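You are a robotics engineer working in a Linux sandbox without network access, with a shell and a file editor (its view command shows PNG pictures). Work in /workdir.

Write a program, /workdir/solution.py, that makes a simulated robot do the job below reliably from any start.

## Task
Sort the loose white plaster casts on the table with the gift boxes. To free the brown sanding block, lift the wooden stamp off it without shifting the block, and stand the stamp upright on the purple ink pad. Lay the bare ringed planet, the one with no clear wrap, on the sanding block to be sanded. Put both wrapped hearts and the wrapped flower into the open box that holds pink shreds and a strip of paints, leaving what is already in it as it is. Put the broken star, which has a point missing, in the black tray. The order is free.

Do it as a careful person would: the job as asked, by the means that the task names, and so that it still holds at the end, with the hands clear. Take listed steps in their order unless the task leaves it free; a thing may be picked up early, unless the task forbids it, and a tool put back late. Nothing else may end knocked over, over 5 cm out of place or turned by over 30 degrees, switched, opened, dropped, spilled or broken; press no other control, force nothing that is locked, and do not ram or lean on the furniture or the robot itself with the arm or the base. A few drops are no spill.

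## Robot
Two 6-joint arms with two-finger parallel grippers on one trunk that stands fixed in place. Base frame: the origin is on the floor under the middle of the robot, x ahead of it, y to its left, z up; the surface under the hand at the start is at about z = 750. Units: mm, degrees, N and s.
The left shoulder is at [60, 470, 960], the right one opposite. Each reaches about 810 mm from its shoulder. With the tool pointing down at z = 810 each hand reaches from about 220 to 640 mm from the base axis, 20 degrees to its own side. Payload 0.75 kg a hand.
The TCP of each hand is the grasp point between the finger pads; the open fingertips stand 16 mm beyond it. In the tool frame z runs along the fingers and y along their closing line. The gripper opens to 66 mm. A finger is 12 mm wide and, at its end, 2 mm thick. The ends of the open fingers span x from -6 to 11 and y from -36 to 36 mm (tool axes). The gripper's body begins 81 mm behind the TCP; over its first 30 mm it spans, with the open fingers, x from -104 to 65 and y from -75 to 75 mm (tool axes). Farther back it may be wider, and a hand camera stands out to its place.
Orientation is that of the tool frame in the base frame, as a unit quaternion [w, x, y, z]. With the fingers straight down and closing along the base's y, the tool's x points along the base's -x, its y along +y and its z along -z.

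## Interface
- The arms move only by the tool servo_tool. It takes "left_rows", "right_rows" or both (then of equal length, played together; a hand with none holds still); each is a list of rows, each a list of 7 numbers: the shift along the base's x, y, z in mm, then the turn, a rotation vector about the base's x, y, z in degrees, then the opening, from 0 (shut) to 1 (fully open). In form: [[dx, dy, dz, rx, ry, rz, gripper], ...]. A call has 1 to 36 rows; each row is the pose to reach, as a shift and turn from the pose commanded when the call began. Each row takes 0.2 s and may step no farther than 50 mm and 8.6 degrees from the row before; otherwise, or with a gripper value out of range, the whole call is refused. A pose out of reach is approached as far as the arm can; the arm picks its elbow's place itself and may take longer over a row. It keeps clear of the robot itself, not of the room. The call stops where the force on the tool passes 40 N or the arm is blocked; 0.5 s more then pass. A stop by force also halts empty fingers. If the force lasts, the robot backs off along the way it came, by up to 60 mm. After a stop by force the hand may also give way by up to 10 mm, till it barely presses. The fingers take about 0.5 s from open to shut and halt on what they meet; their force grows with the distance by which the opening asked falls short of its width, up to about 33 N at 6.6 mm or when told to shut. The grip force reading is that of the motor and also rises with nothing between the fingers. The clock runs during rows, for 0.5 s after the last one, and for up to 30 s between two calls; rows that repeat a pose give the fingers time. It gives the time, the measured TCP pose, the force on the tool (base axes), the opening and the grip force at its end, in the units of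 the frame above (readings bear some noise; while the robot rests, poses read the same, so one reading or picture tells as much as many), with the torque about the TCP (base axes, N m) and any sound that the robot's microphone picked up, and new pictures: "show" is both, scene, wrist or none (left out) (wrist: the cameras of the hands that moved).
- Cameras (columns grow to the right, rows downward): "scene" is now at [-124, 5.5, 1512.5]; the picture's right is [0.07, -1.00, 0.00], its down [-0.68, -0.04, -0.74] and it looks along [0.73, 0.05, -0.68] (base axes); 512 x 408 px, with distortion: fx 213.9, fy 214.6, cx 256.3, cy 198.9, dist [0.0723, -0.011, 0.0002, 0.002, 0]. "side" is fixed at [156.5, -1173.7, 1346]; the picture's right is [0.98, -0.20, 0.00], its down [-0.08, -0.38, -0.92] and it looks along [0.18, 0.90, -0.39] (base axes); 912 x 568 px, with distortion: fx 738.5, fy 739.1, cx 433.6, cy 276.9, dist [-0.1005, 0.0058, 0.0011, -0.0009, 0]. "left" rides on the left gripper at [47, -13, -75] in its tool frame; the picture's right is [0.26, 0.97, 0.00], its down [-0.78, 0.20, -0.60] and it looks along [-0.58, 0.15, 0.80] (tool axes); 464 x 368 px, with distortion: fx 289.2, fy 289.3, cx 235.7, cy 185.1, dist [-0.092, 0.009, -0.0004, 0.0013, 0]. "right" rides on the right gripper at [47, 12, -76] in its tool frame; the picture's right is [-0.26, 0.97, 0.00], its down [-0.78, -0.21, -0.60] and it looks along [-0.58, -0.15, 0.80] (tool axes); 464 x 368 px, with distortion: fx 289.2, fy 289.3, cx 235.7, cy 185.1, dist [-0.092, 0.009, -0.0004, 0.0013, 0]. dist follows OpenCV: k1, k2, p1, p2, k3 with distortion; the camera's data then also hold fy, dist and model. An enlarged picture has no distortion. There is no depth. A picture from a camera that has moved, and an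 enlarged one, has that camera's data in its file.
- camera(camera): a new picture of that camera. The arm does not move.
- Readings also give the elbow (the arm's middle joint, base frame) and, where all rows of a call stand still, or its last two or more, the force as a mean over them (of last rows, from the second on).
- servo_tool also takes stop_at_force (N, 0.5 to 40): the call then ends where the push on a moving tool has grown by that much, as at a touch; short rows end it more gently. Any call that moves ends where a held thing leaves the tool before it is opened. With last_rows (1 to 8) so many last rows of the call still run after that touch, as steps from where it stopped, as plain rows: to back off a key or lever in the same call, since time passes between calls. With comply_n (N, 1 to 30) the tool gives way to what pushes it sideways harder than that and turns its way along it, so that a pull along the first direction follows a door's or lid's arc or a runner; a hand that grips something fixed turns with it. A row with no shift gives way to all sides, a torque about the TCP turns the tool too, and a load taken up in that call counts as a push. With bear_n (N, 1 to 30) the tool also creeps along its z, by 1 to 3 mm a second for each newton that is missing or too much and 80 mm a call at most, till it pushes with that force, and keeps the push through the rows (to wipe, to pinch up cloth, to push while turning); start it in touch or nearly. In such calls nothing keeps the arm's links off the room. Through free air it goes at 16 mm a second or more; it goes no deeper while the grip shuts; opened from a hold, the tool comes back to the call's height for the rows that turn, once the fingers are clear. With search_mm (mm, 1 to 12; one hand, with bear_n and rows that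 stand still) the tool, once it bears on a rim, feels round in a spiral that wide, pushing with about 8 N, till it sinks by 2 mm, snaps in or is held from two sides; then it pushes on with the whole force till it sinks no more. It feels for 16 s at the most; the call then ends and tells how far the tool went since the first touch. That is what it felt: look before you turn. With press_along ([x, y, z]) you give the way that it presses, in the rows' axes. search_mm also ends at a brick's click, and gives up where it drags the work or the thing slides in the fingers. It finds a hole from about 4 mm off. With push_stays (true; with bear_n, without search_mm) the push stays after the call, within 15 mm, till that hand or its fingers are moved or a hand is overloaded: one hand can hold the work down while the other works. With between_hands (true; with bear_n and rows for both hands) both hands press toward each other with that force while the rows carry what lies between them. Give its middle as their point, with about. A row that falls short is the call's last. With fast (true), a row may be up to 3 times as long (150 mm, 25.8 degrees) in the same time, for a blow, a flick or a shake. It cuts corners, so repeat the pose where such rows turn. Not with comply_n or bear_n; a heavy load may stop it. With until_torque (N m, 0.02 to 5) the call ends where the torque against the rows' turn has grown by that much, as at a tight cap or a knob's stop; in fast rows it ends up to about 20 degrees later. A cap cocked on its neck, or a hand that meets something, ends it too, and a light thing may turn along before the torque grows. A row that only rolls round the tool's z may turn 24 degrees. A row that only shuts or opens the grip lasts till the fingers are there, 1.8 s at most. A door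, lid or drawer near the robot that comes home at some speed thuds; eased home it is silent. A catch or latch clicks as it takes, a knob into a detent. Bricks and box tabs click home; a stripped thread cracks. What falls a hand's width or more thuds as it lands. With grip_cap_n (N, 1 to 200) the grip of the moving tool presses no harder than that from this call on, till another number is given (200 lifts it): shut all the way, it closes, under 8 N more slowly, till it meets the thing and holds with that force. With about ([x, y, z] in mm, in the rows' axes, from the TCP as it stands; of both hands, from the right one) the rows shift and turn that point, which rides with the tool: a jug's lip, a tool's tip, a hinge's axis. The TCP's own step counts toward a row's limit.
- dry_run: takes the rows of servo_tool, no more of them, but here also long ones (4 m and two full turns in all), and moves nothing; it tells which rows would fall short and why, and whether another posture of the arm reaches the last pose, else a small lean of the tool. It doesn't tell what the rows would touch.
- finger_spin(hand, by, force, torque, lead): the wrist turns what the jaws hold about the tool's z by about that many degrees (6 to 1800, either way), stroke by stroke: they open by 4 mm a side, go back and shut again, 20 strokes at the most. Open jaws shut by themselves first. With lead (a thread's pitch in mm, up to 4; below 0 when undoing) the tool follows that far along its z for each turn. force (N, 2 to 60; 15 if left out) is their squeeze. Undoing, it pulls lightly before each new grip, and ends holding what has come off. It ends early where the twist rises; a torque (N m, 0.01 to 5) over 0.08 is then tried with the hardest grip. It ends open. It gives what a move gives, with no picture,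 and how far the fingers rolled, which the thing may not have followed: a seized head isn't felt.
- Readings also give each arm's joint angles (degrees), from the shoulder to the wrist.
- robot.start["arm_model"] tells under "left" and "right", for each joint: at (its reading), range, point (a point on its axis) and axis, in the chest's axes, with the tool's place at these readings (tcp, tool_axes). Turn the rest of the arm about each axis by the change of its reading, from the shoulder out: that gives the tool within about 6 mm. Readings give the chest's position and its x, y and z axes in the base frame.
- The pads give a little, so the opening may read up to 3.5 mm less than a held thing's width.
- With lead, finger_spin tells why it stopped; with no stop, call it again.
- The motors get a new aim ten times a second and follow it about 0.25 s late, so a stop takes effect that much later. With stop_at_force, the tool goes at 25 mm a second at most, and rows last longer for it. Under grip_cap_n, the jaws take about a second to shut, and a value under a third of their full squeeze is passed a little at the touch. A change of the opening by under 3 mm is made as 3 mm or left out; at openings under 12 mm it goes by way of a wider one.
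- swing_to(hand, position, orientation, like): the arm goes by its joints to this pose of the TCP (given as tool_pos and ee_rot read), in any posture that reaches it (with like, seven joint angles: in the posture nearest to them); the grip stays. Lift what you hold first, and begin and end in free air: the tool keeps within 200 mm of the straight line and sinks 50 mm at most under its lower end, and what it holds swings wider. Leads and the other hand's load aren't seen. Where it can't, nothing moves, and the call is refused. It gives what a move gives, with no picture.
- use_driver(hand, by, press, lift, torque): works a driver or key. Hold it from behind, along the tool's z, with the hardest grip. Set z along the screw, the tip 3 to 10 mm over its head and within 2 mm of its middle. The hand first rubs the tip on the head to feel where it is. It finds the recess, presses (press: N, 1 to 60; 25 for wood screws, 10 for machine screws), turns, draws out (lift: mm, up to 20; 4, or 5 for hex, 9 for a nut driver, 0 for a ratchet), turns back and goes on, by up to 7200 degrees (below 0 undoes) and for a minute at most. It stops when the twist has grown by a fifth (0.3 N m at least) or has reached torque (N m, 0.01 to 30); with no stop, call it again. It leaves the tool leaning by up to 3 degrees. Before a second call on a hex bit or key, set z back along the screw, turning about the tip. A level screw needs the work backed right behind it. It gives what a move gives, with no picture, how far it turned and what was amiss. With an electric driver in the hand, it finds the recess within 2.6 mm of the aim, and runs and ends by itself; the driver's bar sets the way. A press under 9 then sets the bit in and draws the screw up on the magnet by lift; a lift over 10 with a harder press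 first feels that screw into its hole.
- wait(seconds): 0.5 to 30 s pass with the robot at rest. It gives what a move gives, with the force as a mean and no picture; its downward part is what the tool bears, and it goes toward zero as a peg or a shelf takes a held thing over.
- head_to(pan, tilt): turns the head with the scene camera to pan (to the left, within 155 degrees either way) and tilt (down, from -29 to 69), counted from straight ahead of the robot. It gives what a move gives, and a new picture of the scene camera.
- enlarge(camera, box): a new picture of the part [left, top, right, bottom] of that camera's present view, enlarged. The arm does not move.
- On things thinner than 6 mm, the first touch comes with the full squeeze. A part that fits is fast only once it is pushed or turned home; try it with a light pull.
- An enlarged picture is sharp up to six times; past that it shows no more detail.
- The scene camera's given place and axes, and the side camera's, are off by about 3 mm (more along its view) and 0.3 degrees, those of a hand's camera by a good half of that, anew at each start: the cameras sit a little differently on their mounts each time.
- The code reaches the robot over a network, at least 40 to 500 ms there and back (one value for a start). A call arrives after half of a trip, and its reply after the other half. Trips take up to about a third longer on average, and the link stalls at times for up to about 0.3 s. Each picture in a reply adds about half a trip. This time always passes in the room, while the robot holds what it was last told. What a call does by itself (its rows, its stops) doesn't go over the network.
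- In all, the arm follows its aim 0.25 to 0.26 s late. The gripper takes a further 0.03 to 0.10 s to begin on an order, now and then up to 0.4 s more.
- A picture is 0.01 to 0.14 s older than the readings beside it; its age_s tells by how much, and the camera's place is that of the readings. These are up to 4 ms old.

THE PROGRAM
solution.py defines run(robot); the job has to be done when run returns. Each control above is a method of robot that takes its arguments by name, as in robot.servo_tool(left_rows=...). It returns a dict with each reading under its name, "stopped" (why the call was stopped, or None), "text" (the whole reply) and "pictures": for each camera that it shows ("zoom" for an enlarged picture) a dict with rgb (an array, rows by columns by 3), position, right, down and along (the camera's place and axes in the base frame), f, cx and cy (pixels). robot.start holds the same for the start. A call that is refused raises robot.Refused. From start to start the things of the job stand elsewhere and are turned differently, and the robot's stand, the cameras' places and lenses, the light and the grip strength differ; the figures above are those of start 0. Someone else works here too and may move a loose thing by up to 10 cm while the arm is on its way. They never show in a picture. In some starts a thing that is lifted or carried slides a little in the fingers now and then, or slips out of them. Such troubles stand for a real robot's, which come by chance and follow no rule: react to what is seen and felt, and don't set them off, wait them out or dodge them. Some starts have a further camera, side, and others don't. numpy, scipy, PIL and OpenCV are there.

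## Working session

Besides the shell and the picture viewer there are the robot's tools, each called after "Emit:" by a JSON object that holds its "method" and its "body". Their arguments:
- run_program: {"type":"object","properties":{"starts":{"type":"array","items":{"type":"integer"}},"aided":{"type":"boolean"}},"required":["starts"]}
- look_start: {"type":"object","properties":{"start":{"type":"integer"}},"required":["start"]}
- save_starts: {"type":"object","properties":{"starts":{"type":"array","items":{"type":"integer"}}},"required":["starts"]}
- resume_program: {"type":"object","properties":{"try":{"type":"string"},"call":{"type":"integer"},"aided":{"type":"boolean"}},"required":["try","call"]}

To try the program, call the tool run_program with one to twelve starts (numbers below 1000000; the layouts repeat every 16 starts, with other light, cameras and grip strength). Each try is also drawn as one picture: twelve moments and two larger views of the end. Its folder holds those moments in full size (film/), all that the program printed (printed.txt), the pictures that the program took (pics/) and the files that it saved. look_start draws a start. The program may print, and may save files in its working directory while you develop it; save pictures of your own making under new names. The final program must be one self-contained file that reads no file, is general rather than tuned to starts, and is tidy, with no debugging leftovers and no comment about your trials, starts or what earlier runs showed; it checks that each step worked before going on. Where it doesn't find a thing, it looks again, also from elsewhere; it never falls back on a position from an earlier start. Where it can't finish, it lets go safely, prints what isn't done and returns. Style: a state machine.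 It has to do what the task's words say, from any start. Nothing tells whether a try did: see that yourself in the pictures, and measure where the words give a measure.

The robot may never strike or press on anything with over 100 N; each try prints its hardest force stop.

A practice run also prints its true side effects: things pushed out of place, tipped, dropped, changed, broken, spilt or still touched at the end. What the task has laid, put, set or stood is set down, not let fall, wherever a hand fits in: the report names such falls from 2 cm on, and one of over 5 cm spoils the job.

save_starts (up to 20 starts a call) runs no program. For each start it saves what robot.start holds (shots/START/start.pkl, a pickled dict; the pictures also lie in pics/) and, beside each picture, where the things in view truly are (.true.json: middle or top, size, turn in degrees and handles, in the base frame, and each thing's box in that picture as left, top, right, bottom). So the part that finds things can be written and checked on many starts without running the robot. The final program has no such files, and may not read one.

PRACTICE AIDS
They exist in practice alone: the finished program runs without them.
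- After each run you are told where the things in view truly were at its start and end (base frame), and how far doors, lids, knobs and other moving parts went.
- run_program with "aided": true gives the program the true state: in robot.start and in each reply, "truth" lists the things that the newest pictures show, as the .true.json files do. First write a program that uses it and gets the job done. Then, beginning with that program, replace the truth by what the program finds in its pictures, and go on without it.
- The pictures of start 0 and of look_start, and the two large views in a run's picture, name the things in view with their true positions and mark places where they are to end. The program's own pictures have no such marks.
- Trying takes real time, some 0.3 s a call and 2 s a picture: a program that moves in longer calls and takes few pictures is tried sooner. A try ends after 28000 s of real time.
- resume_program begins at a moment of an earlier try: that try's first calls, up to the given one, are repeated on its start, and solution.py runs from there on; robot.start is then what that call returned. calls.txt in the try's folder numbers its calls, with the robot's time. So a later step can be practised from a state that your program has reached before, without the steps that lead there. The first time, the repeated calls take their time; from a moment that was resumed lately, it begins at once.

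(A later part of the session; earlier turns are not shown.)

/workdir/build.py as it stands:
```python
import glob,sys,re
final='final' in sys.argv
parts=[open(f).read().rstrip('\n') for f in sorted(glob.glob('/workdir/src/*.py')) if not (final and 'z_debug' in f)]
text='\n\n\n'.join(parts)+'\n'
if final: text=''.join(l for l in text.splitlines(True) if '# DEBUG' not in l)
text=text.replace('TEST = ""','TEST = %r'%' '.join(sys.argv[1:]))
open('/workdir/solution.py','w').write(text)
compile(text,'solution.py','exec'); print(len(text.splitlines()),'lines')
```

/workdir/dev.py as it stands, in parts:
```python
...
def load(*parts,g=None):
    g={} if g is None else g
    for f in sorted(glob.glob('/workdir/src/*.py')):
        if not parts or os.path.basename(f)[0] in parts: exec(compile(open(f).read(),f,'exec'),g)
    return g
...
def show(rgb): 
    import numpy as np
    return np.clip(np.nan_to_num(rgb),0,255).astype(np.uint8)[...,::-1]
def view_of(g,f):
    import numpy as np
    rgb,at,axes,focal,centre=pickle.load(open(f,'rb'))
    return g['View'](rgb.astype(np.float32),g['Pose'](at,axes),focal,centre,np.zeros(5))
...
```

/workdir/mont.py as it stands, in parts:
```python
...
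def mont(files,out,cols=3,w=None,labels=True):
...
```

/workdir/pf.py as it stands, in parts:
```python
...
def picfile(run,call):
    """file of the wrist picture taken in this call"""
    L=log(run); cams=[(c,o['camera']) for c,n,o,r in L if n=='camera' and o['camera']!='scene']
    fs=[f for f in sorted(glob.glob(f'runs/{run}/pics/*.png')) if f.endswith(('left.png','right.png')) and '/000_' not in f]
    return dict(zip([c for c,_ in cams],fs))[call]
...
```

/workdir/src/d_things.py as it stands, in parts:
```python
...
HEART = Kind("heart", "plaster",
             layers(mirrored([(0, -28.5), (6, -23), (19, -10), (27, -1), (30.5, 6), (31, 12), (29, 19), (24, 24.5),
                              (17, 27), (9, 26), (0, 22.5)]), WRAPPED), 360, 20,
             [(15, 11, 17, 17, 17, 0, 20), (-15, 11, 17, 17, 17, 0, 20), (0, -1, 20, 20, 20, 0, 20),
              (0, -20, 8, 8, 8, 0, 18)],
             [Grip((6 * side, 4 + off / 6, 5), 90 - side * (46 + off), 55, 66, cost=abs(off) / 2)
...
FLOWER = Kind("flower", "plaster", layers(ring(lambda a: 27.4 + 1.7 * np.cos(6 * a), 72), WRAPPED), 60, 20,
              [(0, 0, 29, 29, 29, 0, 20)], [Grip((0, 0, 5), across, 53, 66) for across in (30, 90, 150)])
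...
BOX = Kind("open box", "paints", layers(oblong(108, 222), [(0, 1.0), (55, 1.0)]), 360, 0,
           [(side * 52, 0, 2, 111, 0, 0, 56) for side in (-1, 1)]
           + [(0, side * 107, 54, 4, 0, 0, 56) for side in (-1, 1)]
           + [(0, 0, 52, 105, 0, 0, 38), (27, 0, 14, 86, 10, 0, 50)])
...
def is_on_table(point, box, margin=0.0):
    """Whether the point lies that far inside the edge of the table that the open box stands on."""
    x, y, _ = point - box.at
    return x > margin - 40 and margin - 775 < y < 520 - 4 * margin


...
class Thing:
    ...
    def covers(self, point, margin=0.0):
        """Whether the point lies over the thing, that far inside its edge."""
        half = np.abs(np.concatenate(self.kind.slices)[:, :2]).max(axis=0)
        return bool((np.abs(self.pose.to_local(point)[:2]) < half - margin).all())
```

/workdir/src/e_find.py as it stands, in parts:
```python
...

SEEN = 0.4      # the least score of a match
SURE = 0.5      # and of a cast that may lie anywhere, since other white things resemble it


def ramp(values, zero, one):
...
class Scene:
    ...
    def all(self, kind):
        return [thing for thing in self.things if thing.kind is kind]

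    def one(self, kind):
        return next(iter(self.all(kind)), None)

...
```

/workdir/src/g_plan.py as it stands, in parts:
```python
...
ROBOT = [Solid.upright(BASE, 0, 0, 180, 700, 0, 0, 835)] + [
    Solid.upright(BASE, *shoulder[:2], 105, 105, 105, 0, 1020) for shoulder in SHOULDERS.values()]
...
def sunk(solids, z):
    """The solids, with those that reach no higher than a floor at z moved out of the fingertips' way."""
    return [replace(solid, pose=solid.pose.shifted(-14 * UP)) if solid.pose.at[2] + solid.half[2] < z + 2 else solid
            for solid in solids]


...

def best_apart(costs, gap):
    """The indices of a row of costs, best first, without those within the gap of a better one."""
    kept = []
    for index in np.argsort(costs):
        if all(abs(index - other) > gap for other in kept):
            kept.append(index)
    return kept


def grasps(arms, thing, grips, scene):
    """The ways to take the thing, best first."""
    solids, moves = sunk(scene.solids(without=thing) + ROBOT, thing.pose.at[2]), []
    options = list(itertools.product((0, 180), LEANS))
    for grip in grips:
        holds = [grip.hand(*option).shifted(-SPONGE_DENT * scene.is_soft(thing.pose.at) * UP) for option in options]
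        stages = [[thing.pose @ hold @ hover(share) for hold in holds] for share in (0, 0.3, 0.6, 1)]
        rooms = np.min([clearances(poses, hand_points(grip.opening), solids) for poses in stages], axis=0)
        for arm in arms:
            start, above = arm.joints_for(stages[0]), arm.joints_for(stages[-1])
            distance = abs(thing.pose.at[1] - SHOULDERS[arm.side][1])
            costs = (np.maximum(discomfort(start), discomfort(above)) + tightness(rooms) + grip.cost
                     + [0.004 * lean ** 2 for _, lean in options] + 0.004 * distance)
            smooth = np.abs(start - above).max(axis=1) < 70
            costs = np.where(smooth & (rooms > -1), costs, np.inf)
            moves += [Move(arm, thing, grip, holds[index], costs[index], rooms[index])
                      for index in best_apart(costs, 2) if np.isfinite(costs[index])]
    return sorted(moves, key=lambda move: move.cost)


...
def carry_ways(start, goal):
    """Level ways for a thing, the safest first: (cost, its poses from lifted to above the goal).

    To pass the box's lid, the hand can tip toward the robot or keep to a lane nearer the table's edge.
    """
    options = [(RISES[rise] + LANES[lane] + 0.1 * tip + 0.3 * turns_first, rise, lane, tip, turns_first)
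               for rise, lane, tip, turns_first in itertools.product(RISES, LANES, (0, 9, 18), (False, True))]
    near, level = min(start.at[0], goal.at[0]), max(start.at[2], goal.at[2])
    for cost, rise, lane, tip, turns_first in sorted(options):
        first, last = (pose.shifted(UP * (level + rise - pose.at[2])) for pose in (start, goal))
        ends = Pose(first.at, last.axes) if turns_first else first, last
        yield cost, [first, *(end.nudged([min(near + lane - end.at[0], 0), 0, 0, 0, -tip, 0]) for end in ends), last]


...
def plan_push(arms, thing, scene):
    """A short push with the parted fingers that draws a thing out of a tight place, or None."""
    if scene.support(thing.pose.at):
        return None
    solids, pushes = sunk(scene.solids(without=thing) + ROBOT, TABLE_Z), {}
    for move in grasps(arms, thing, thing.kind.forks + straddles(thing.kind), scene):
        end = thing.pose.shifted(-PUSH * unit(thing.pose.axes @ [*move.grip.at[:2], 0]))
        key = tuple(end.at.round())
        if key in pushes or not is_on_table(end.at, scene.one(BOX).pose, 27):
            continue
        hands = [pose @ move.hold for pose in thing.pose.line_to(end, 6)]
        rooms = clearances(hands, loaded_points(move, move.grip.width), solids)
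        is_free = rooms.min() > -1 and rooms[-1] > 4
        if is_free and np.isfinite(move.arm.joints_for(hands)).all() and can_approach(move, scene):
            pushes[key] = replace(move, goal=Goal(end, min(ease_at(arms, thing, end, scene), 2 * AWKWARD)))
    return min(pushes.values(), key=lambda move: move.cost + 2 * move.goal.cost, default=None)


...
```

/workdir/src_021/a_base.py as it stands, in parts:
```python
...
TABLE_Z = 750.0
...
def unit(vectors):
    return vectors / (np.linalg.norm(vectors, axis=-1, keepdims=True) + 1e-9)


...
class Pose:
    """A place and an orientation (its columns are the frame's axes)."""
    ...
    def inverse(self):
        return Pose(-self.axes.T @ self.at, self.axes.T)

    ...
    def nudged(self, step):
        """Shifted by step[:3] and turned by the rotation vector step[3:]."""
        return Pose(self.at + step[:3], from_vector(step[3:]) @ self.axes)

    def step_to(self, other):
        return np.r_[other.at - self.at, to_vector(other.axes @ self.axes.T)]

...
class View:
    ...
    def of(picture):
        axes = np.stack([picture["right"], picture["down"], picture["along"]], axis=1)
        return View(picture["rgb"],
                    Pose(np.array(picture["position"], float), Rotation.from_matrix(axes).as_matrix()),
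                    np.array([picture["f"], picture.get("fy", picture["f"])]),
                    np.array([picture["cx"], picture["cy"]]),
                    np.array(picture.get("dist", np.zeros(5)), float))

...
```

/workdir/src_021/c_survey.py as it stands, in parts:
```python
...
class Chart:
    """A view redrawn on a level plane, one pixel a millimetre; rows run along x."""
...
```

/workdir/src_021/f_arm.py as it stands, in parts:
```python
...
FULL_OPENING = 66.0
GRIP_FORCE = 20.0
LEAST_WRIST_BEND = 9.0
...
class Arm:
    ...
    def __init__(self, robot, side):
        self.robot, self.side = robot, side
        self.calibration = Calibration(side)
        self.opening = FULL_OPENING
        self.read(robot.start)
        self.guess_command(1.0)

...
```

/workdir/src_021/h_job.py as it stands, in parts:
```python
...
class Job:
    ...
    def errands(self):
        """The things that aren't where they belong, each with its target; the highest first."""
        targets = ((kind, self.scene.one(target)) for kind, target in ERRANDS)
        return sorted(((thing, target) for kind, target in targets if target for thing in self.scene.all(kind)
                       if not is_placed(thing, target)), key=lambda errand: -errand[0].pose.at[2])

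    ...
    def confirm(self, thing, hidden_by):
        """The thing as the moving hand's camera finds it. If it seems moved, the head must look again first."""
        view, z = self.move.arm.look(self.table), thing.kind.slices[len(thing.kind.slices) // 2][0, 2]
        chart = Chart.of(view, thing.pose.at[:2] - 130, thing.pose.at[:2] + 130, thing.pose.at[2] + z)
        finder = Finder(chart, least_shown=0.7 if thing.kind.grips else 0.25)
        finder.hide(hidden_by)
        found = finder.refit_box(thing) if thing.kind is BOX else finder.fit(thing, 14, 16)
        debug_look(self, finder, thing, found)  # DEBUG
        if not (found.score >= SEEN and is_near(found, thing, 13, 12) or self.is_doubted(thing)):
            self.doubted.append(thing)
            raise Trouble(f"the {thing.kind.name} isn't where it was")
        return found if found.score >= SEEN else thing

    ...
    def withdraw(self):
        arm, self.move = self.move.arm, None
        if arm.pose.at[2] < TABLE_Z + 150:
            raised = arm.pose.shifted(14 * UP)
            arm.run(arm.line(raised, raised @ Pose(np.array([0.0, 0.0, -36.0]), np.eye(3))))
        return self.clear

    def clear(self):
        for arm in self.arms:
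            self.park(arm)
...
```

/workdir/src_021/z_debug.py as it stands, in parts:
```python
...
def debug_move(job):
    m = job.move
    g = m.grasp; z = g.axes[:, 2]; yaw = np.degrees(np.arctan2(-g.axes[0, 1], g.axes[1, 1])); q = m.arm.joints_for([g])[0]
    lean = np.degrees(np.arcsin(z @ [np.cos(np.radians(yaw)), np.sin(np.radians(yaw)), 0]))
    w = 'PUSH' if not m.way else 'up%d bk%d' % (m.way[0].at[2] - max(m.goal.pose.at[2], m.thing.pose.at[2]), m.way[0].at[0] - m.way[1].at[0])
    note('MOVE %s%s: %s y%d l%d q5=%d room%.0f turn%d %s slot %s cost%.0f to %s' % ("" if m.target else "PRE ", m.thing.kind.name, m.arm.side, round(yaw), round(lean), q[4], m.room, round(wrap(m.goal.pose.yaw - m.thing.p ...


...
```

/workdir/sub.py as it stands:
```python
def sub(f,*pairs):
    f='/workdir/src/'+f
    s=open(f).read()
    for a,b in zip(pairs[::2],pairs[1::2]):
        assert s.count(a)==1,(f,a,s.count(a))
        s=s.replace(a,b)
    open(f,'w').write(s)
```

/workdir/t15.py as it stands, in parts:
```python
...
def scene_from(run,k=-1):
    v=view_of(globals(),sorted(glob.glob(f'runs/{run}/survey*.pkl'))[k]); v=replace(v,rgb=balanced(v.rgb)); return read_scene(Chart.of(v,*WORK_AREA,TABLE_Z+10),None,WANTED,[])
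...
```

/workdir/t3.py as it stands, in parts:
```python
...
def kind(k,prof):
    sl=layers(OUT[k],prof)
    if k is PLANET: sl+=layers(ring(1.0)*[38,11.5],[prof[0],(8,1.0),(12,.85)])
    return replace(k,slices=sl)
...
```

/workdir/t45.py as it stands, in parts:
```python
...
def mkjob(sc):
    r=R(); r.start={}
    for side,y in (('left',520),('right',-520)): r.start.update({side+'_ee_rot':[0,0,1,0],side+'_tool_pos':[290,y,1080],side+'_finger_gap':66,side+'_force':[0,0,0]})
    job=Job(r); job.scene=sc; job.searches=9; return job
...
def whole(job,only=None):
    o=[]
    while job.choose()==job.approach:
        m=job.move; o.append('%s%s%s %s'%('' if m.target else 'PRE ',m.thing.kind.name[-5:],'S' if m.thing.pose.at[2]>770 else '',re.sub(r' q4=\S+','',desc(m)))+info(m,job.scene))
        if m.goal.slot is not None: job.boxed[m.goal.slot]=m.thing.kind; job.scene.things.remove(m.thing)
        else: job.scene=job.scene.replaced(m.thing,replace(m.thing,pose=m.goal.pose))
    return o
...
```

```bash
cd /workdir; python3 - <<'E'
from sub import sub
sub('g_plan.py','''        ends = Pose(first.at, last.axes) if turns_first else first, last
        yield cost, [first, *(end.nudged([min(near + lane - end.at[0], 0), 0, 0, 0, -tip, 0]) for end in ends), last]
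''','''        entry, leave = (max(pose.at[0] - near - lane, 0) for pose in (start, goal))
        turned = Pose(first.at, last.axes) if turns_first else first
        yield cost, [first, turned.nudged([-entry, slant * entry, 0, 0, -tip, 0]),
                     last.nudged([-leave, -slant * leave, 0, 0, -tip, 0]), last]
''','''    near, level = min(start.at[0], goal.at[0]), max(start.at[2], goal.at[2])
''','''    near, level = min(start.at[0], goal.at[0]), max(start.at[2], goal.at[2])
    slant = 0.6 * unit(goal.at - start.at)[1]
''',
'''    if scene.support(thing.pose.at):
        return None
    solids, pushes = sunk(scene.solids(without=thing) + ROBOT, TABLE_Z), {}
''','''    solids, pushes = sunk(scene.solids(without=thing) + ROBOT, thing.pose.at[2]), {}
    support = scene.support(thing.pose.at)
''','''        if key in pushes or not is_on_table(end.at, scene.one(BOX).pose, 27):
''','''        if key in pushes or not (support.covers(end.at, 8) if support else is_on_table(end.at, scene.one(BOX).pose, 27)):
''',
'''                     + [0.004 * lean ** 2 for _, lean in options] + 0.004 * distance)
''','''                     + [0.004 * lean ** 2 for _, lean in options] + 0.004 * distance + mistrust(arm, stages[0]))
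''',
'''def best_apart(''','''def mistrust(arm, poses):
    """For each hand pose, a cost that grows with every move that went wrong from one like it."""
    return [5.0 * sum(np.linalg.norm(pose.step_to(failed) / [60, 60, 60, 25, 25, 25]) < 1 for failed in arm.failures)
            for pose in poses]


def best_apart(''')
sub('f_arm.py','''        self.opening = FULL_OPENING
        self.read''','''        self.opening = FULL_OPENING
        self.failures = []      # the grasps of moves that went wrong
        self.read''')
sub('h_job.py','''            return self.clear
        now = move.arm.pose @ move.hold.inverse()
''','''            return self.clear
        move.arm.failures.append(move.grasp)
        now = move.arm.pose @ move.hold.inverse()
''')
E
grep -h "look sanding\|look ink\|look black" runs/018*/debug.txt runs/021*/debug.txt | awk '{print $2, $(NF-4)}' | sort | awk '{a[$1]=a[$1]" "$2} END{for(k in a)print k,a[k]}'
python3 - <<'E'
from pf import *
from mont import mont
def lookfile(run,call):
    ls=[l for l in open(f'runs/{run}/debug.txt') if l.startswith('  look')]; fs=sorted(glob.glob(f'runs/{run}/d*_look.jpg'))
    return [f for l,f in zip(ls,fs) if l.split()[-1]==str(call)][0]
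C=[('021_start114',156),('021_start116',162),('021_start110',145)]
mont([lookfile(*c) for c in C]+[picfile(*c) for c in C],'v/a.png',3,440)
E
```

```text
sanding  0.30 0.37 0.47 0.47 0.49 0.49 0.52 0.52 0.52 0.52 0.53 0.53 0.54 0.55 0.55 0.57 0.60 0.65 0.66 0.72 0.74 0.83
ink  0.79 0.80 0.80 0.81 0.82 0.83 0.83 0.83 0.84 0.88 0.93 0.93 0.94 0.94 0.95 0.96 0.96 0.97 0.98 0.98
black  0.51 0.78 0.80 0.83 0.85 0.87 0.88 0.88 0.89 0.89 0.90 0.90 0.92 0.93 0.94 0.94 0.95 0.95 0.96 0.96
```

View /workdir/v/a.png

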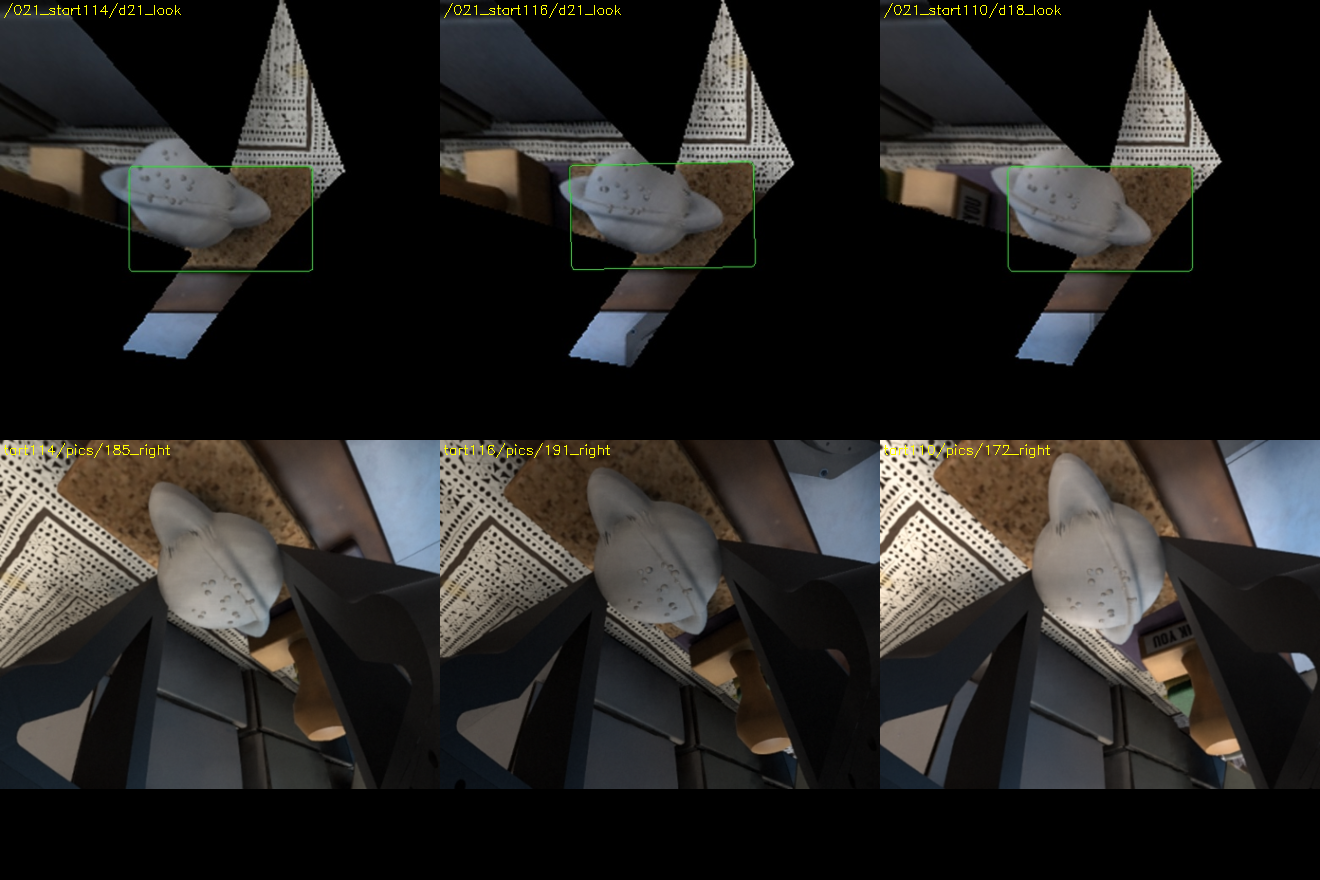

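```bash
cd /workdir; for f in runs/01[1-9]*/debug.txt runs/02*/debug.txt; do grep -B1 "TROUBLE.*where it was" $f | grep look | sed "s|^|$(echo $f | cut -d/ -f2) |"; done; grep -h "  look" runs/018*/debug.txt runs/021*/debug.txt | grep -v "sanding\|ink\|black\|box" | awk '{print $2, $(NF-4)}' | sort | awk '{a[$1]=a[$1]" "$2} END{for(k in a)print k,a[k]}' | cut -c1-120
```

```text
016_start8   look heart shift [12.5 12.5] turn -6 score 0.56 pics 5 call 39
016_start8   look broken star shift [5.  3.5] turn -11 score 0.10 pics 8 call 99
017_start15   look heart shift [13.5  7.5] turn -7 score 0.19 pics 6 call 200
018_start102   look heart shift [-2.   3.5] turn 6 score 0.32 pics 6 call 193
018_start105   look broken star shift [ 4.  17.5] turn -19 score 0.07 pics 7 call 94
020_start9   look flower shift [ 12.  -10.5] turn 8 score 0.04 pics 4 call 194
021_start114   look broken star shift [-13.  -14.5] turn 20 score 0.09 pics 7 call 91
021_start114   look sanding block shift [-0.5 -1.5] turn 0 score 0.37 pics 12 call 156
021_start115   look heart shift [13.  8.] turn 1 score 0.31 pics 6 call 238
021_start116   look sanding block shift [ 1.  -2.5] turn 1 score 0.30 pics 13 call 162
021_start118   look flower shift [0.5 1.5] turn 7 score 0.40 pics 6 call 160
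flower  0.39 0.40 0.40 0.43 0.50 0.56 0.58 0.61 0.62 0.63 0.63 0.64 0.64 0.64 0.65 0.66 0.66 0.66 0.67 0.67 0.68 0.68 0.
broken  0.07 0.09 0.68 0.76 0.82 0.82 0.83 0.83 0.83 0.84 0.84 0.85 0.85 0.85 0.87 0.87 0.88 0.88 0.89 0.90 0.91 0.92 0.
heart  0.31 0.32 0.32 0.50 0.54 0.57 0.58 0.58 0.58 0.59 0.60 0.60 0.61 0.61 0.62 0.63 0.63 0.63 0.64 0.64 0.66 0.68 0.6
planet  0.59 0.61 0.62 0.62 0.63 0.65 0.72 0.73 0.73 0.73 0.73 0.74 0.74 0.74 0.74 0.75 0.76 0.76 0.76 0.78 0.81 0.84 0.
stamp  0.47 0.49 0.49 0.49 0.50 0.51 0.51 0.55 0.55 0.56 0.56 0.56 0.58 0.59 0.60 0.60 0.61 0.62 0.64 0.65
```

```bash
cd /workdir; python3 - <<'E'
from sub import sub
sub('e_find.py','''SEEN = 0.4      # the least score of a match
SURE = 0.5      # and of a cast that may lie anywhere, since other white things resemble it
''','''SEEN = 0.4      # the least score of a match
SURE = 0.5      # of a cast that may lie anywhere, since other white things resemble it
STILL = 0.25    # and of one that only confirms where a thing was
''')
sub('h_job.py','if not (found.score >= SEEN and is_near','if not (found.score >= STILL and is_near')
sub('f_arm.py','GRIP_FORCE = 20.0','GRIP_FORCE = 30.0')
sub('g_plan.py','''        key = tuple(end.at.round())
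        if key in pushes or not (support.covers(end.at, 8) if support else is_on_table(end.at, scene.one(BOX).pose, 27)):
''','''        key = tuple(end.at.round())
        stays_on = support.covers(end.at, 8) if support else is_on_table(end.at, scene.one(BOX).pose, 27)
        if key in pushes or not stays_on:
''')
sub('z_debug.py','''    w = 'PUSH' if not m.way else 'up%d bk%d' % (m.way[0].at[2] - max(m.goal.pose.at[2], m.thing.pose.at[2]), m.way[0].at[0] - m.way[1].at[0])''',
'''    w = 'PUSH' if not m.way else 'up%d bk%d tip%d' % (m.way[0].at[2] - max(m.goal.pose.at[2], m.thing.pose.at[2]), m.way[0].at[0] - m.way[1].at[0], round(np.degrees(np.arccos(min(1, m.way[2].axes[2, 2])))))''')
E
cat t39.py; cat > t47.py <<'E'
from t45 import *
sc=scene_from('021_start117',1); job=mkjob(sc); h=[t for t in sc.all(HEART) if t.pose.at[2]>770][0]; print(h.pose.at,h.pose.yaw)
print(*whole(job),sep='\n'); print([t.kind.name for t,_ in job.errands()])
sc=scene_from('021_start117',-1); job=mkjob(sc); job.boxed={63.0:FLOWER,-63.0:HEART}; h=[t for t in sc.all(HEART) if t.pose.at[2]>770][0]; print(h.pose.at,h.pose.yaw)
print(*whole(job),sep='\n'); print([t.kind.name for t,_ in job.errands()])
for k in range(-4,0): b=scene_from('021_start115',k).one(BOX); print(b.pose.at,b.pose.yaw,b.score)
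E
export OMP_NUM_THREADS=1 OPENBLAS_NUM_THREADS=1; (timeout 560 python3 t45.py 0 1 5 6 9 11 14 > v/o1.txt 2>&1 &  timeout 560 python3 t47.py > v/o2.txt 2>&1; wait); cat v/o1.txt v/o2.txt
```

```text
# offline: one cast displaced by up to 100 mm; is the job still plannable?
from t15 import *
seed=int(sys.argv[1]); rng=np.random.default_rng(seed); debug_move=lambda j:None
def on_table(p,box):
    x,y,_=p-box.pose.at
    return x>-17+max(y-300,0)**2/250 and -735<y<430
def play(sc,only):
    r=R(); r.start={}
    for side,y in (('left',520),('right',-520)): r.start.update({side+'_ee_rot':[0,0,1,0],side+'_tool_pos':[290,y,1080],side+'_finger_gap':66,side+'_force':[0,0,0]})
    job=Job(r); job.scene=sc; job.searches=9; o=[]
    full=job.errands
    job.errands=lambda:[e for e in full() if e[0].kind is only]
    while job.choose()==job.approach:
        m=job.move; o.append('%s%s %s'%('' if m.target else 'PRE ',m.thing.kind.name[-5:],desc(m)))
        if m.goal.slot is not None: job.boxed[m.goal.slot]=m.thing.kind; job.scene.things.remove(m.thing)
        else: job.scene=job.scene.replaced(m.thing,replace(m.thing,pose=m.goal.pose))
    return job,o
for n in range(int(sys.argv[2])):
    s=int(rng.integers(16)); sc=scene_of(s); box=sc.one(BOX)
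    kind=[HEART,FLOWER,STAR,PLANET][n%4]
    # the state in which the job comes to this cast
    H=sorted(sc.all(HEART),key=lambda t:t.pose.at[1]); sc.things.remove(H[0])
    pad=sc.one(PAD); sc=sc.replaced(sc.one(STAMP),Thing(STAMP,Pose.level(*pad.pose.at[:2],764.5,0)))
    th=sc.one(kind)
    for _ in range(200):
        a=rng.uniform(0,2*np.pi); d=rng.uniform(30,100)
        new=replace(th,pose=th.pose.nudged([d*np.cos(a),d*np.sin(a),0,0,0,rng.normal(0,10)]))
        pts=new.pose.to_base(body_points(kind))
        gap=min(so.distance(pts).min() for so in sc.solids(without=th))
        if on_table(new.pose.at,box) and gap>4 and sc.support(new.pose.at) is None: break
    else: continue
    sc=sc.replaced(th,new); t0=time.time()
    job,o=play(sc,kind)
    left=[t.kind.name for t,_ in job.errands()]
    if left and kind in (HEART,FLOWER):
        other=sc.one(FLOWER if kind is HEART else HEART)
        j2,o2=play(sc,other.kind)
        if not j2.errands(): job,o=play(j2.scene,kind); left=[t.kind.name for t,_ in job.errands()]; o=['(other first)']+o
    print(s,kind.name[-5:],(new.pose.at-box.pose.at)[:2].round(),'boxx',box.pose.at[0],'yaw %d gap %d'%(new.pose.yaw,gap),'%.0fs'%(time.time()-t0),'LEFT' if left else 'ok',' | '.join(o),flush=True)
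0 box [332. 229.] 40s LEFT [] 
   heartS l y-145 l-16 q5=64 room10 t-10 up32 bk42,0 g63.0 cost27 tip0 hand9 low9 xout-9 xin-17 q5min39
   lower l y43 l36 q5=27 room21 t-50 up24 bk37,0 g-63.0 cost34 tip0 hand8 low7 xout-9 xin-13 q5min21
   PRE heart l y-34 l32 q5=23 room17 t-30 up16 bk0,0 gNone cost27 tip0 hand16 low16 xout15 xin15 q5min20
   heart l y-64 l4 q5=25 room13 t-100 up42 bk19,0 g0.0 cost22 tip18 hand9 low10 xout-11 xin-15 q5min28
1 box [382.  79.] 20s LEFT [] 
   heartS r y-142 l-16 q5=36 room10 t-70 up32 bk45,0 g-63.0 cost38 tip0 hand10 low10 xout-13 xin-13 q5min41
   lower l y-124 l-16 q5=32 room13 t-40 up24 bk11,0 g63.0 cost19 tip0 hand8 low8 xout-13 xin-17 q5min29
   heart l y-39 l20 q5=11 room5 t30 up24 bk0,0 g0.0 cost31 tip0 hand8 low7 xout-5 xin-15 q5min23
5 box [282.  79.] 39s LEFT [] 
   heartS r y-135 l-20 q5=22 room9 t-20 up32 bk40,0 g63.0 cost31 tip0 hand9 low9 xout-9 xin-17 q5min29
   lower l y-104 l-12 q5=30 room12 t-80 up32 bk16,0 g-63.0 cost25 tip9 hand10 low8 xout-13 xin-13 q5min41
   PRE heart l y-50 l32 q5=17 room18 t0 up16 bk0,0 gNone cost38 tip0 hand13 low16 xout15 xin15 q5min14
   heart l y-131 l-4 q5=28 room13 t-70 up32 bk29,0 g0.0 cost31 tip9 hand7 low7 xout-15 xin-15 q5min32
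6 box [282. 179.] 38s LEFT [] 
   heartS l y-132 l-24 q5=83 room8 t-20 up32 bk42,0 g63.0 cost29 tip0 hand8 low9 xout-9 xin-17 q5min47
   lower l y-93 l-28 q5=32 room4 t-100 up24 bk26,0 g-63.0 cost39 tip0 hand3 low8 xout-13 xin-13 q5min35
   PRE heart l y-125 l16 q5=31 room3 t30 up16 bk0,0 gNone cost44 tip0 hand3 low16 xout-15 xin-15 q5min30
   heart l y-102 l-12 q5=29 room12 t-60 up24 bk29,0 g0.0 cost17 tip0 hand8 low8 xout-15 xin-15 q5min31
9 box [432.  79.] 34s LEFT [] 
   heartS r y39 l24 q5=29 room9 t-70 up32 bk47,0 g-63.0 cost41 tip0 hand12 low9 xout-13 xin-13 q5min33
   lower l y-148 l-20 q5=28 room27 t-10 up24 bk12,0 g63.0 cost18 tip0 hand7 low7 xout-13 xin-17 q5min38
   PRE heart l y129 l-24 q5=17 room8 t-30 up16 bk0,0 gNone cost32 tip0 hand12 low16 xout15 xin15 q5min19
   heart l y-162 l-8 q5=37 room6 t-10 up32 bk24,0 g0.0 cost19 tip9 hand9 low10 xout-10 xin-10 q5min37
11 box [332. 129.] 28s LEFT [] 
   heartS r y-140 l-20 q5=32 room10 t-60 up32 bk48,0 g-63.0 cost39 tip0 hand12 low10 xout-13 xin-13 q5min38
   lower l y-137 l-28 q5=28 room15 t-30 up24 bk0,0 g63.0 cost18 tip0 hand8 low8 xout-13 xin-17 q5min36
   heart l y-95 l8 q5=28 room12 t110 up32 bk0,0 g0.0 cost23 tip9 hand7 low7 xout-8 xin-15 q5min27
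14 box [282. 229.] 38s LEFT [] 
   heartS l y-136 l-24 q5=71 room10 t-20 up32 bk42,0 g63.0 cost29 tip0 hand10 low9 xout-9 xin-17 q5min41
   lower l y-48 l16 q5=22 room11 t20 up24 bk23,0 g-63.0 cost43 tip0 hand2 low7 xout-8 xin-13 q5min21
   heart l y-108 l-12 q5=24 room14 t-60 up32 bk10,0 g0.0 cost22 tip9 hand4 low6 xout-10 xin-15 q5min35
[305.  -51.2 782. ] -33.0
stampS r y-41 l8 q5=46 room11 t80 up16 bk0,0 gNone cost5 tip0 hand14 low16 xout28 xin28 q5min45
 star r y33 l-8 q5=31 room44 t-10 up32 bk0,0 gNone cost5 tip0 hand12 low12 xout-1 xin-1 q5min40
PRE lanet r y-87 l-20 q5=28 room4 t0 PUSH gNone cost22
lanet r y-17 l-4 q5=31 room11 t-110 up16 bk0,0 gNone cost6 tip0 hand12 low16 xout33 xin33 q5min33
lower l y-104 l-24 q5=40 room19 t-60 up24 bk0,0 g63.0 cost18 tip0 hand8 low8 xout-13 xin-16 q5min27
PRE heart l y-49 l32 q5=16 room19 t0 up16 bk0,0 gNone cost38 tip0 hand16 low16 xout15 xin15 q5min13
heart l y-137 l-4 q5=28 room17 t-70 up32 bk28,0 g-63.0 cost31 tip9 hand9 low7 xout-14 xin-14 q5min31
['heart']
[307.9 -44.5 782. ] -166.0

['heart']
[378.5  27.6 750. ] 1.5000000000000002 0.8189743757247925
[379.4  27.6 750. ] 1.5000000000000002 0.7706114649772644
[378.9  28.2 750. ] 1.75 0.7604544758796692
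[379.1  27.4 750. ] 2.0 0.7622723579406738
```

```bash
cd /workdir; python3 - <<'E'
from dev import *
load(g=globals())
ims=[]
fs=sorted(glob.glob('runs/021_start117/survey*.pkl'))
for f in (fs[0],fs[1],fs[-1]):
    v=view_of(globals(),f); c=np.array([286,79.])
    ch=Chart.of(v,c+[-80,-260],c+[110,-40],TABLE_Z+45)
    ims.append(cv2.resize(show(ch.rgb*1.3)[::-1,::-1],None,fx=2.1,fy=2.1,interpolation=cv2.INTER_CUBIC))
cv2.imwrite('v/a.png',np.hstack(ims))
E
sed -n 40,56p runs/021_start117/calls.txt | cut -c1-120
```

```text
40 86.4 s camera
41 88.8 s servo_tool
42 91.0 s servo_tool
43 92.7 s servo_tool
44 96.8 s servo_tool
45 99.3 s servo_tool
46 107.2 s servo_tool
47 109.2 s servo_tool
48 109.3 s camera
49 109.7 s enlarge
50 110.0 s enlarge
51 110.3 s enlarge
52 110.6 s enlarge
53 116.9 s servo_tool
54 120.8 s servo_tool
55 121.0 s camera
56 123.5 s servo_tool
```

View /workdir/v/a.png

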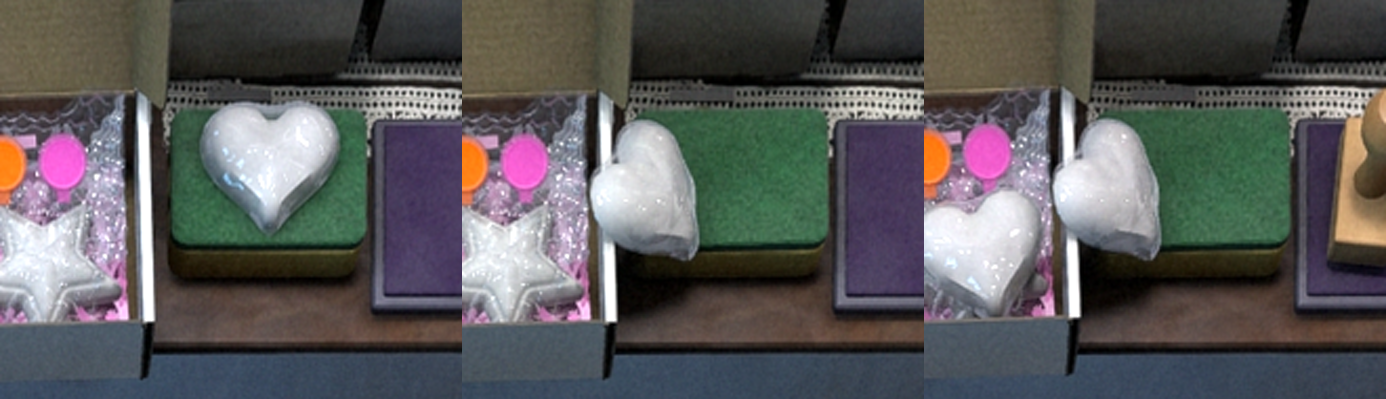

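```bash
cd /workdir; python3 build.py
```

```text
1812 lines
```

Emit:
{"method": "run_program", "body": {"starts": [110,114,117,109]}}

```text
start 110: the program ran to its end; ended at 455 s after 243 calls; force stops 0; side effects: none; picture: runs/022_start110/film.png
truly, at the start (base frame, mm): stamp middle [314.0, -120.0, 820.0], turned -90.0 degrees; ink pad middle [310.0, -26.0, 757.0], turned 0.0 degrees; wrapped plaster heart middle [292.0, 435.0, 760.0], turned 116.0 degrees; sample box top [282.0, 229.0, 753.0], turned -88.0 degrees; wrapped plaster flower middle [303.0, 535.0, 760.0], turned -46.0 degrees; wrapped plaster heart middle [313.0, 60.0, 793.0], turned -90.0 degrees; plaster planet middle [315.0, -200.0, 761.0], turned 0.0 degrees; sanding block middle [315.0, -120.0, 766.0], turned -90.0 degrees; broken plaster star middle [282.0, -361.0, 759.0], turned -81.0 degrees; black tray top [430.0, -270.0, 754.0], turned -89.0 degrees; sample box tuck flap middle [376.0, 232.0, 928.0], turned to 59.0 degrees (shut 0.0, open 90.0); gift box lid middle [496.0, -84.0, 909.0], turned to -0.0 degrees (shut 0.0, open 150.0); gift box middle [497.0, -68.0, 892.0], turned -2.0 degrees; gift box lid middle [503.0, 194.0, 965.0], turned to -0.0 degrees (shut 0.0, open 150.0); gift box middle [503.0, 178.0, 948.0], turned -180.0 degrees; gift box lid middle [502.0, -42.0, 853.0], turned to -0.0 degrees (shut 0.0, open 150.0)
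truly, at the end (base frame, mm): stamp middle [307.0, -23.0, 803.0], turned -8.0 degrees; ink pad middle [310.0, -26.0, 757.0], turned 0.0 degrees; wrapped plaster heart middle [267.0, 237.0, 802.0], turned 64.0 degrees; sample box top [283.0, 229.0, 753.0], turned -89.0 degrees; wrapped plaster flower middle [261.0, 162.0, 798.0], turned -119.0 degrees; wrapped plaster heart middle [262.0, 298.0, 799.0], turned -108.0 degrees; plaster planet middle [310.0, -118.0, 790.0], turned -98.0 degrees; sanding block middle [314.0, -119.0, 766.0], turned -91.0 degrees; broken plaster star middle [426.0, -265.0, 764.0], turned -142.0 degrees; black tray top [430.0, -270.0, 754.0], turned -89.0 degrees; gift box lid middle [492.0, 552.0, 965.0], turned to -0.0 degrees (shut 0.0, open 150.0); gift box lid middle [473.0, 635.0, 965.0], turned to -0.0 degrees (shut 0.0, open 150.0); gift box middle [492.0, 536.0, 948.0], turned 180.0 degrees; gift box middle [473.0, 651.0, 948.0], turned -1.0 degrees; gift box lid middle [500.0, 529.0, 909.0], turned to -0.0 degrees (shut 0.0, open 150.0); gift box lid middle [515.0, 395.0, 965.0], turned to -0.0 degrees (shut 0.0, open 150.0)
truly, parts that move: sample box tuck flap turns from 0 (shut) to 90 (open) degrees: 59 at the start, 59 to 59 on the way, 59 at the end; gift box lid turns from 0 (shut) to 150 (open) degrees: -0 at the start, -0 to -0 on the way, -0 at the end; gift box lid turns from 0 (shut) to 150 (open) degrees: -0 at the start, -0 to -0 on the way, -0 at the end; gift box lid turns from 0 (shut) to 150 (open) degrees: -0 at the start, -0 to -0 on the way, -0 at the end; gift box lid turns from 0 (shut) to 150 (open) degrees: -0 at the start, -0 to -0 on the way, -0 at the end; gift box lid turns from 0 (shut) to 150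 (open) degrees: -0 at the start, -0 to -0 on the way, -0 at the end; gift box lid turns from 0 (shut) to 150 (open) degrees: -0 at the start, -0 to -0 on the way, -0 at the end; gift box lid turns from 0 (shut) to 150 (open) degrees: -0 at the start, -0 to -0 on the way, -0 at the end
Done.

start 114: the program ran to its end; ended at 437 s after 239 calls; force stops 0; side effects: none; picture: runs/022_start114/film.png
truly, at the start (base frame, mm): stamp middle [364.0, -170.0, 820.0], turned -90.0 degrees; ink pad middle [360.0, -76.0, 757.0], turned 0.0 degrees; wrapped plaster heart middle [326.0, 345.0, 760.0], turned -167.0 degrees; sample box top [332.0, 179.0, 753.0], turned -88.0 degrees; wrapped plaster flower middle [353.0, 487.0, 760.0], turned -155.0 degrees; wrapped plaster heart middle [363.0, 10.0, 793.0], turned -90.0 degrees; plaster planet middle [365.0, -250.0, 761.0], turned 0.0 degrees; sanding block middle [365.0, -170.0, 766.0], turned -90.0 degrees; broken plaster star middle [337.0, -335.0, 759.0], turned -176.0 degrees; black tray top [501.0, -329.0, 754.0], turned 88.0 degrees; sample box tuck flap middle [426.0, 182.0, 928.0], turned to 59.0 degrees (shut 0.0, open 90.0); sample box lid middle [406.0, 181.0, 855.0], turned to 115.0 degrees (shut 0.0, open 150.0); pink paint pot lid middle [360.0, 109.0, 797.0], turned to -0.0 degrees (shut 0.0, open 160.0); orange paint pot lid middle [359.0, 138.0, 797.0], turned to -0.0 degrees (shut 0.0, open 160.0); green paint pot lid middle [359.0, 166.0, 797.0], turned to -0.0 degrees (shut 0.0, open 160.0); yellow paint pot lid middle [358.0, 195.0, 797.0], turned to -0.0 degrees (shut 0.0, open 160.0)
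truly, at the end (base frame, mm): stamp middle [369.0, -79.0, 803.0], turned -171.0 degrees; ink pad middle [360.0, -76.0, 757.0], turned 0.0 degrees; wrapped plaster heart middle [318.0, 170.0, 802.0], turned 113.0 degrees; sample box top [334.0, 179.0, 753.0], turned -89.0 degrees; wrapped plaster flower middle [315.0, 105.0, 798.0], turned 174.0 degrees; wrapped plaster heart middle [311.0, 244.0, 799.0], turned -111.0 degrees; plaster planet middle [366.0, -168.0, 791.0], turned -93.0 degrees; sanding block middle [366.0, -171.0, 766.0], turned -90.0 degrees; broken plaster star middle [499.0, -327.0, 764.0], turned -177.0 degrees; black tray top [501.0, -329.0, 754.0], turned 88.0 degrees; gift box lid middle [523.0, 585.0, 965.0], turned to -0.0 degrees (shut 0.0, open 150.0); gift box lid middle [542.0, 502.0, 965.0], turned to -0.0 degrees (shut 0.0, open 150.0); gift box middle [523.0, 601.0, 948.0], turned -1.0 degrees; gift box middle [542.0, 486.0, 948.0], turned 180.0 degrees; gift box lid middle [542.0, 598.0, 909.0], turned to -0.0 degrees (shut 0.0, open 150.0); gift box lid middle [549.0, 479.0, 909.0], turned to -0.0 degrees (shut 0.0, open 150.0)
truly, parts that move: sample box tuck flap turns from 0 (shut) to 90 (open) degrees: 59 at the start, 59 to 59 on the way, 59 at the end; sample box lid turns from 0 (shut) to 150 (open) degrees: 115 at the start, 115 to 115.3 on the way, 115.3 at the end; pink paint pot lid turns from 0 (shut) to 160 (open) degrees: -0 at the start, -0 to -0 on the way, -0 at the end; orange paint pot lid turns from 0 (shut) to 160 (open) degrees: -0 at the start, -0 to -0 on the way, -0 at the end; green paint pot lid turns from 0 (shut) to 160 (open) degrees: -0 at the start, -0 to -0 on the way, -0 at the end; yellow paint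 pot lid turns from 0 (shut) to 160 (open) degrees: -0 at the start, -0 to -0 on the way, -0 at the end; gift box lid turns from 0 (shut) to 150 (open) degrees: -0 at the start, -0 to -0 on the way, -0 at the end; gift box lid turns from 0 (shut) to 150 (open) degrees: -0 at the start, -0 to -0 on the way, -0 at the end
Done.

start 117: the program ran to its end; ended at 502 s after 251 calls; force stops 0; side effects: none; picture: runs/022_start117/film.png
truly, at the start (base frame, mm): stamp middle [314.0, -270.0, 820.0], turned -90.0 degrees; ink pad middle [310.0, -176.0, 757.0], turned 0.0 degrees; wrapped plaster heart middle [312.0, 248.0, 760.0], turned -1.0 degrees; sample box top [282.0, 79.0, 753.0], turned -88.0 degrees; wrapped plaster flower middle [286.0, 375.0, 760.0], turned 16.0 degrees; wrapped plaster heart middle [313.0, -90.0, 793.0], turned -90.0 degrees; plaster planet middle [315.0, -350.0, 761.0], turned 0.0 degrees; sanding block middle [315.0, -270.0, 766.0], turned -90.0 degrees; broken plaster star middle [281.0, -476.0, 759.0], turned 32.0 degrees; black tray top [430.0, -420.0, 754.0], turned -89.0 degrees; sample box tuck flap middle [376.0, 82.0, 928.0], turned to 59.0 degrees (shut 0.0, open 90.0); gift box lid middle [496.0, -234.0, 909.0], turned to -0.0 degrees (shut 0.0, open 150.0); gift box middle [497.0, -218.0, 892.0], turned -2.0 degrees; sample box lid middle [356.0, 81.0, 855.0], turned to 115.0 degrees (shut 0.0, open 150.0); gift box lid middle [503.0, 44.0, 965.0], turned to -0.0 degrees (shut 0.0, open 150.0); gift box middle [503.0, 28.0, 948.0], turned -180.0 degrees
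truly, at the end (base frame, mm): stamp middle [307.0, -172.0, 803.0], turned -9.0 degrees; ink pad middle [311.0, -176.0, 757.0], turned 0.0 degrees; wrapped plaster heart middle [267.0, 88.0, 801.0], turned -87.0 degrees; sample box top [286.0, 80.0, 753.0], turned -90.0 degrees; wrapped plaster flower middle [268.0, 16.0, 798.0], turned -64.0 degrees; wrapped plaster heart middle [264.0, 148.0, 799.0], turned -108.0 degrees; plaster planet middle [309.0, -271.0, 790.0], turned -88.0 degrees; sanding block middle [314.0, -272.0, 766.0], turned -90.0 degrees; broken plaster star middle [431.0, -426.0, 764.0], turned 21.0 degrees; black tray top [430.0, -420.0, 754.0], turned -89.0 degrees; gift box lid middle [473.0, 485.0, 965.0], turned to -0.0 degrees (shut 0.0, open 150.0); gift box middle [473.0, 501.0, 948.0], turned -1.0 degrees; gift box lid middle [492.0, 402.0, 965.0], turned to -0.0 degrees (shut 0.0, open 150.0); gift box lid middle [492.0, 498.0, 909.0], turned to -0.0 degrees (shut 0.0, open 150.0); gift box middle [492.0, 514.0, 892.0], turned 1.0 degrees; gift box middle [492.0, 386.0, 948.0], turned 180.0 degrees
truly, parts that move: sample box tuck flap turns from 0 (shut) to 90 (open) degrees: 59 at the start, 59 to 59 on the way, 59 at the end; gift box lid turns from 0 (shut) to 150 (open) degrees: -0 at the start, -0 to -0 on the way, -0 at the end; sample box lid turns from 0 (shut) to 150 (open) degrees: 115 at the start, 115 to 115 on the way, 115 at the end; gift box lid turns from 0 (shut) to 150 (open) degrees: -0 at the start, -0 to -0 on the way, -0 at the end; gift box lid turns from 0 (shut) to 150 (open) degrees: -0 at the start, -0 to -0 on the way, -0 at the end; gift box lid turns from 0 (shut) to 150 (open) degrees: -0 at the start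, -0 to -0 on the way, -0 at the end; gift box lid turns from 0 (shut) to 150 (open) degrees: -0 at the start, -0 to -0 on the way, -0 at the end; blue paint pot lid turns from 0 (shut) to 160 (open) degrees: -0 at the start, -0 to -0 on the way, -0 at the end
Done.

start 109: the program ran to its end; ended at 436 s after 245 calls; force stops 0; side effects: none; picture: runs/022_start109/film.png
truly, at the start (base frame, mm): stamp middle [414.0, -170.0, 820.0], turned -90.0 degrees; ink pad middle [410.0, -76.0, 757.0], turned 0.0 degrees; wrapped plaster heart middle [413.0, 340.0, 760.0], turned -90.0 degrees; sample box top [382.0, 179.0, 753.0], turned -88.0 degrees; wrapped plaster flower middle [377.0, 413.0, 760.0], turned -172.0 degrees; wrapped plaster heart middle [413.0, 10.0, 793.0], turned -90.0 degrees; plaster planet middle [415.0, -250.0, 761.0], turned 0.0 degrees; sanding block middle [415.0, -170.0, 766.0], turned -90.0 degrees; broken plaster star middle [408.0, -429.0, 759.0], turned 74.0 degrees; black tray top [530.0, -320.0, 754.0], turned -89.0 degrees; sample box tuck flap middle [476.0, 182.0, 928.0], turned to 59.0 degrees (shut 0.0, open 90.0); sample box lid middle [456.0, 181.0, 855.0], turned to 115.0 degrees (shut 0.0, open 150.0); gift box lid middle [596.0, -134.0, 909.0], turned to -0.0 degrees (shut 0.0, open 150.0); pink paint pot lid middle [410.0, 109.0, 797.0], turned to -0.0 degrees (shut 0.0, open 160.0); orange paint pot lid middle [410.0, 138.0, 797.0], turned to -0.0 degrees (shut 0.0, open 160.0); green paint pot lid middle [409.0, 166.0, 797.0], turned to -0.0 degrees (shut 0.0, open 160.0)
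truly, at the end (base frame, mm): stamp middle [414.0, -78.0, 803.0], turned -176.0 degrees; ink pad middle [411.0, -76.0, 757.0], turned 0.0 degrees; wrapped plaster heart middle [367.0, 167.0, 802.0], turned -105.0 degrees; sample box top [383.0, 178.0, 753.0], turned -88.0 degrees; wrapped plaster flower middle [364.0, 233.0, 799.0], turned 125.0 degrees; wrapped plaster heart middle [360.0, 119.0, 798.0], turned -108.0 degrees; plaster planet middle [409.0, -171.0, 790.0], turned -93.0 degrees; sanding block middle [414.0, -170.0, 766.0], turned -90.0 degrees; broken plaster star middle [528.0, -325.0, 764.0], turned 34.0 degrees; black tray top [530.0, -320.0, 754.0], turned -89.0 degrees; gift box lid middle [573.0, 585.0, 965.0], turned to -0.0 degrees (shut 0.0, open 150.0); gift box lid middle [592.0, 502.0, 965.0], turned to -0.0 degrees (shut 0.0, open 150.0); gift box middle [573.0, 601.0, 948.0], turned 0.0 degrees; gift box middle [592.0, 486.0, 948.0], turned 180.0 degrees; gift box lid middle [600.0, 479.0, 909.0], turned to -0.0 degrees (shut 0.0, open 150.0); gift box lid middle [593.0, 598.0, 909.0], turned to -0.0 degrees (shut 0.0, open 150.0)
truly, parts that move: sample box tuck flap turns from 0 (shut) to 90 (open) degrees: 59 at the start, 59 to 59 on the way, 59 at the end; sample box lid turns from 0 (shut) to 150 (open) degrees: 115 at the start, 115 to 115.3 on the way, 115.3 at the end; gift box lid turns from 0 (shut) to 150 (open) degrees: -0 at the start, -0 to -0 on the way, -0 at the end; pink paint pot lid turns from 0 (shut) to 160 (open) degrees: -0 at the start, -0 to -0 on the way, -0 at the end; orange paint pot lid turns from 0 (shut) to 160 (open) degrees: -0 at the start, -0 to -0 on the way, -0 at the end; green paint pot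 lid turns from 0 (shut) to 160 (open) degrees: -0 at the start, -0 to -0 on the way, -0 at the end; gift box lid turns from 0 (shut) to 150 (open) degrees: -0 at the start, -0 to -0 on the way, -0 at the end; gift box lid turns from 0 (shut) to 150 (open) degrees: -0 at the start, -0 to -0 on the way, -0 at the end
Done.
```

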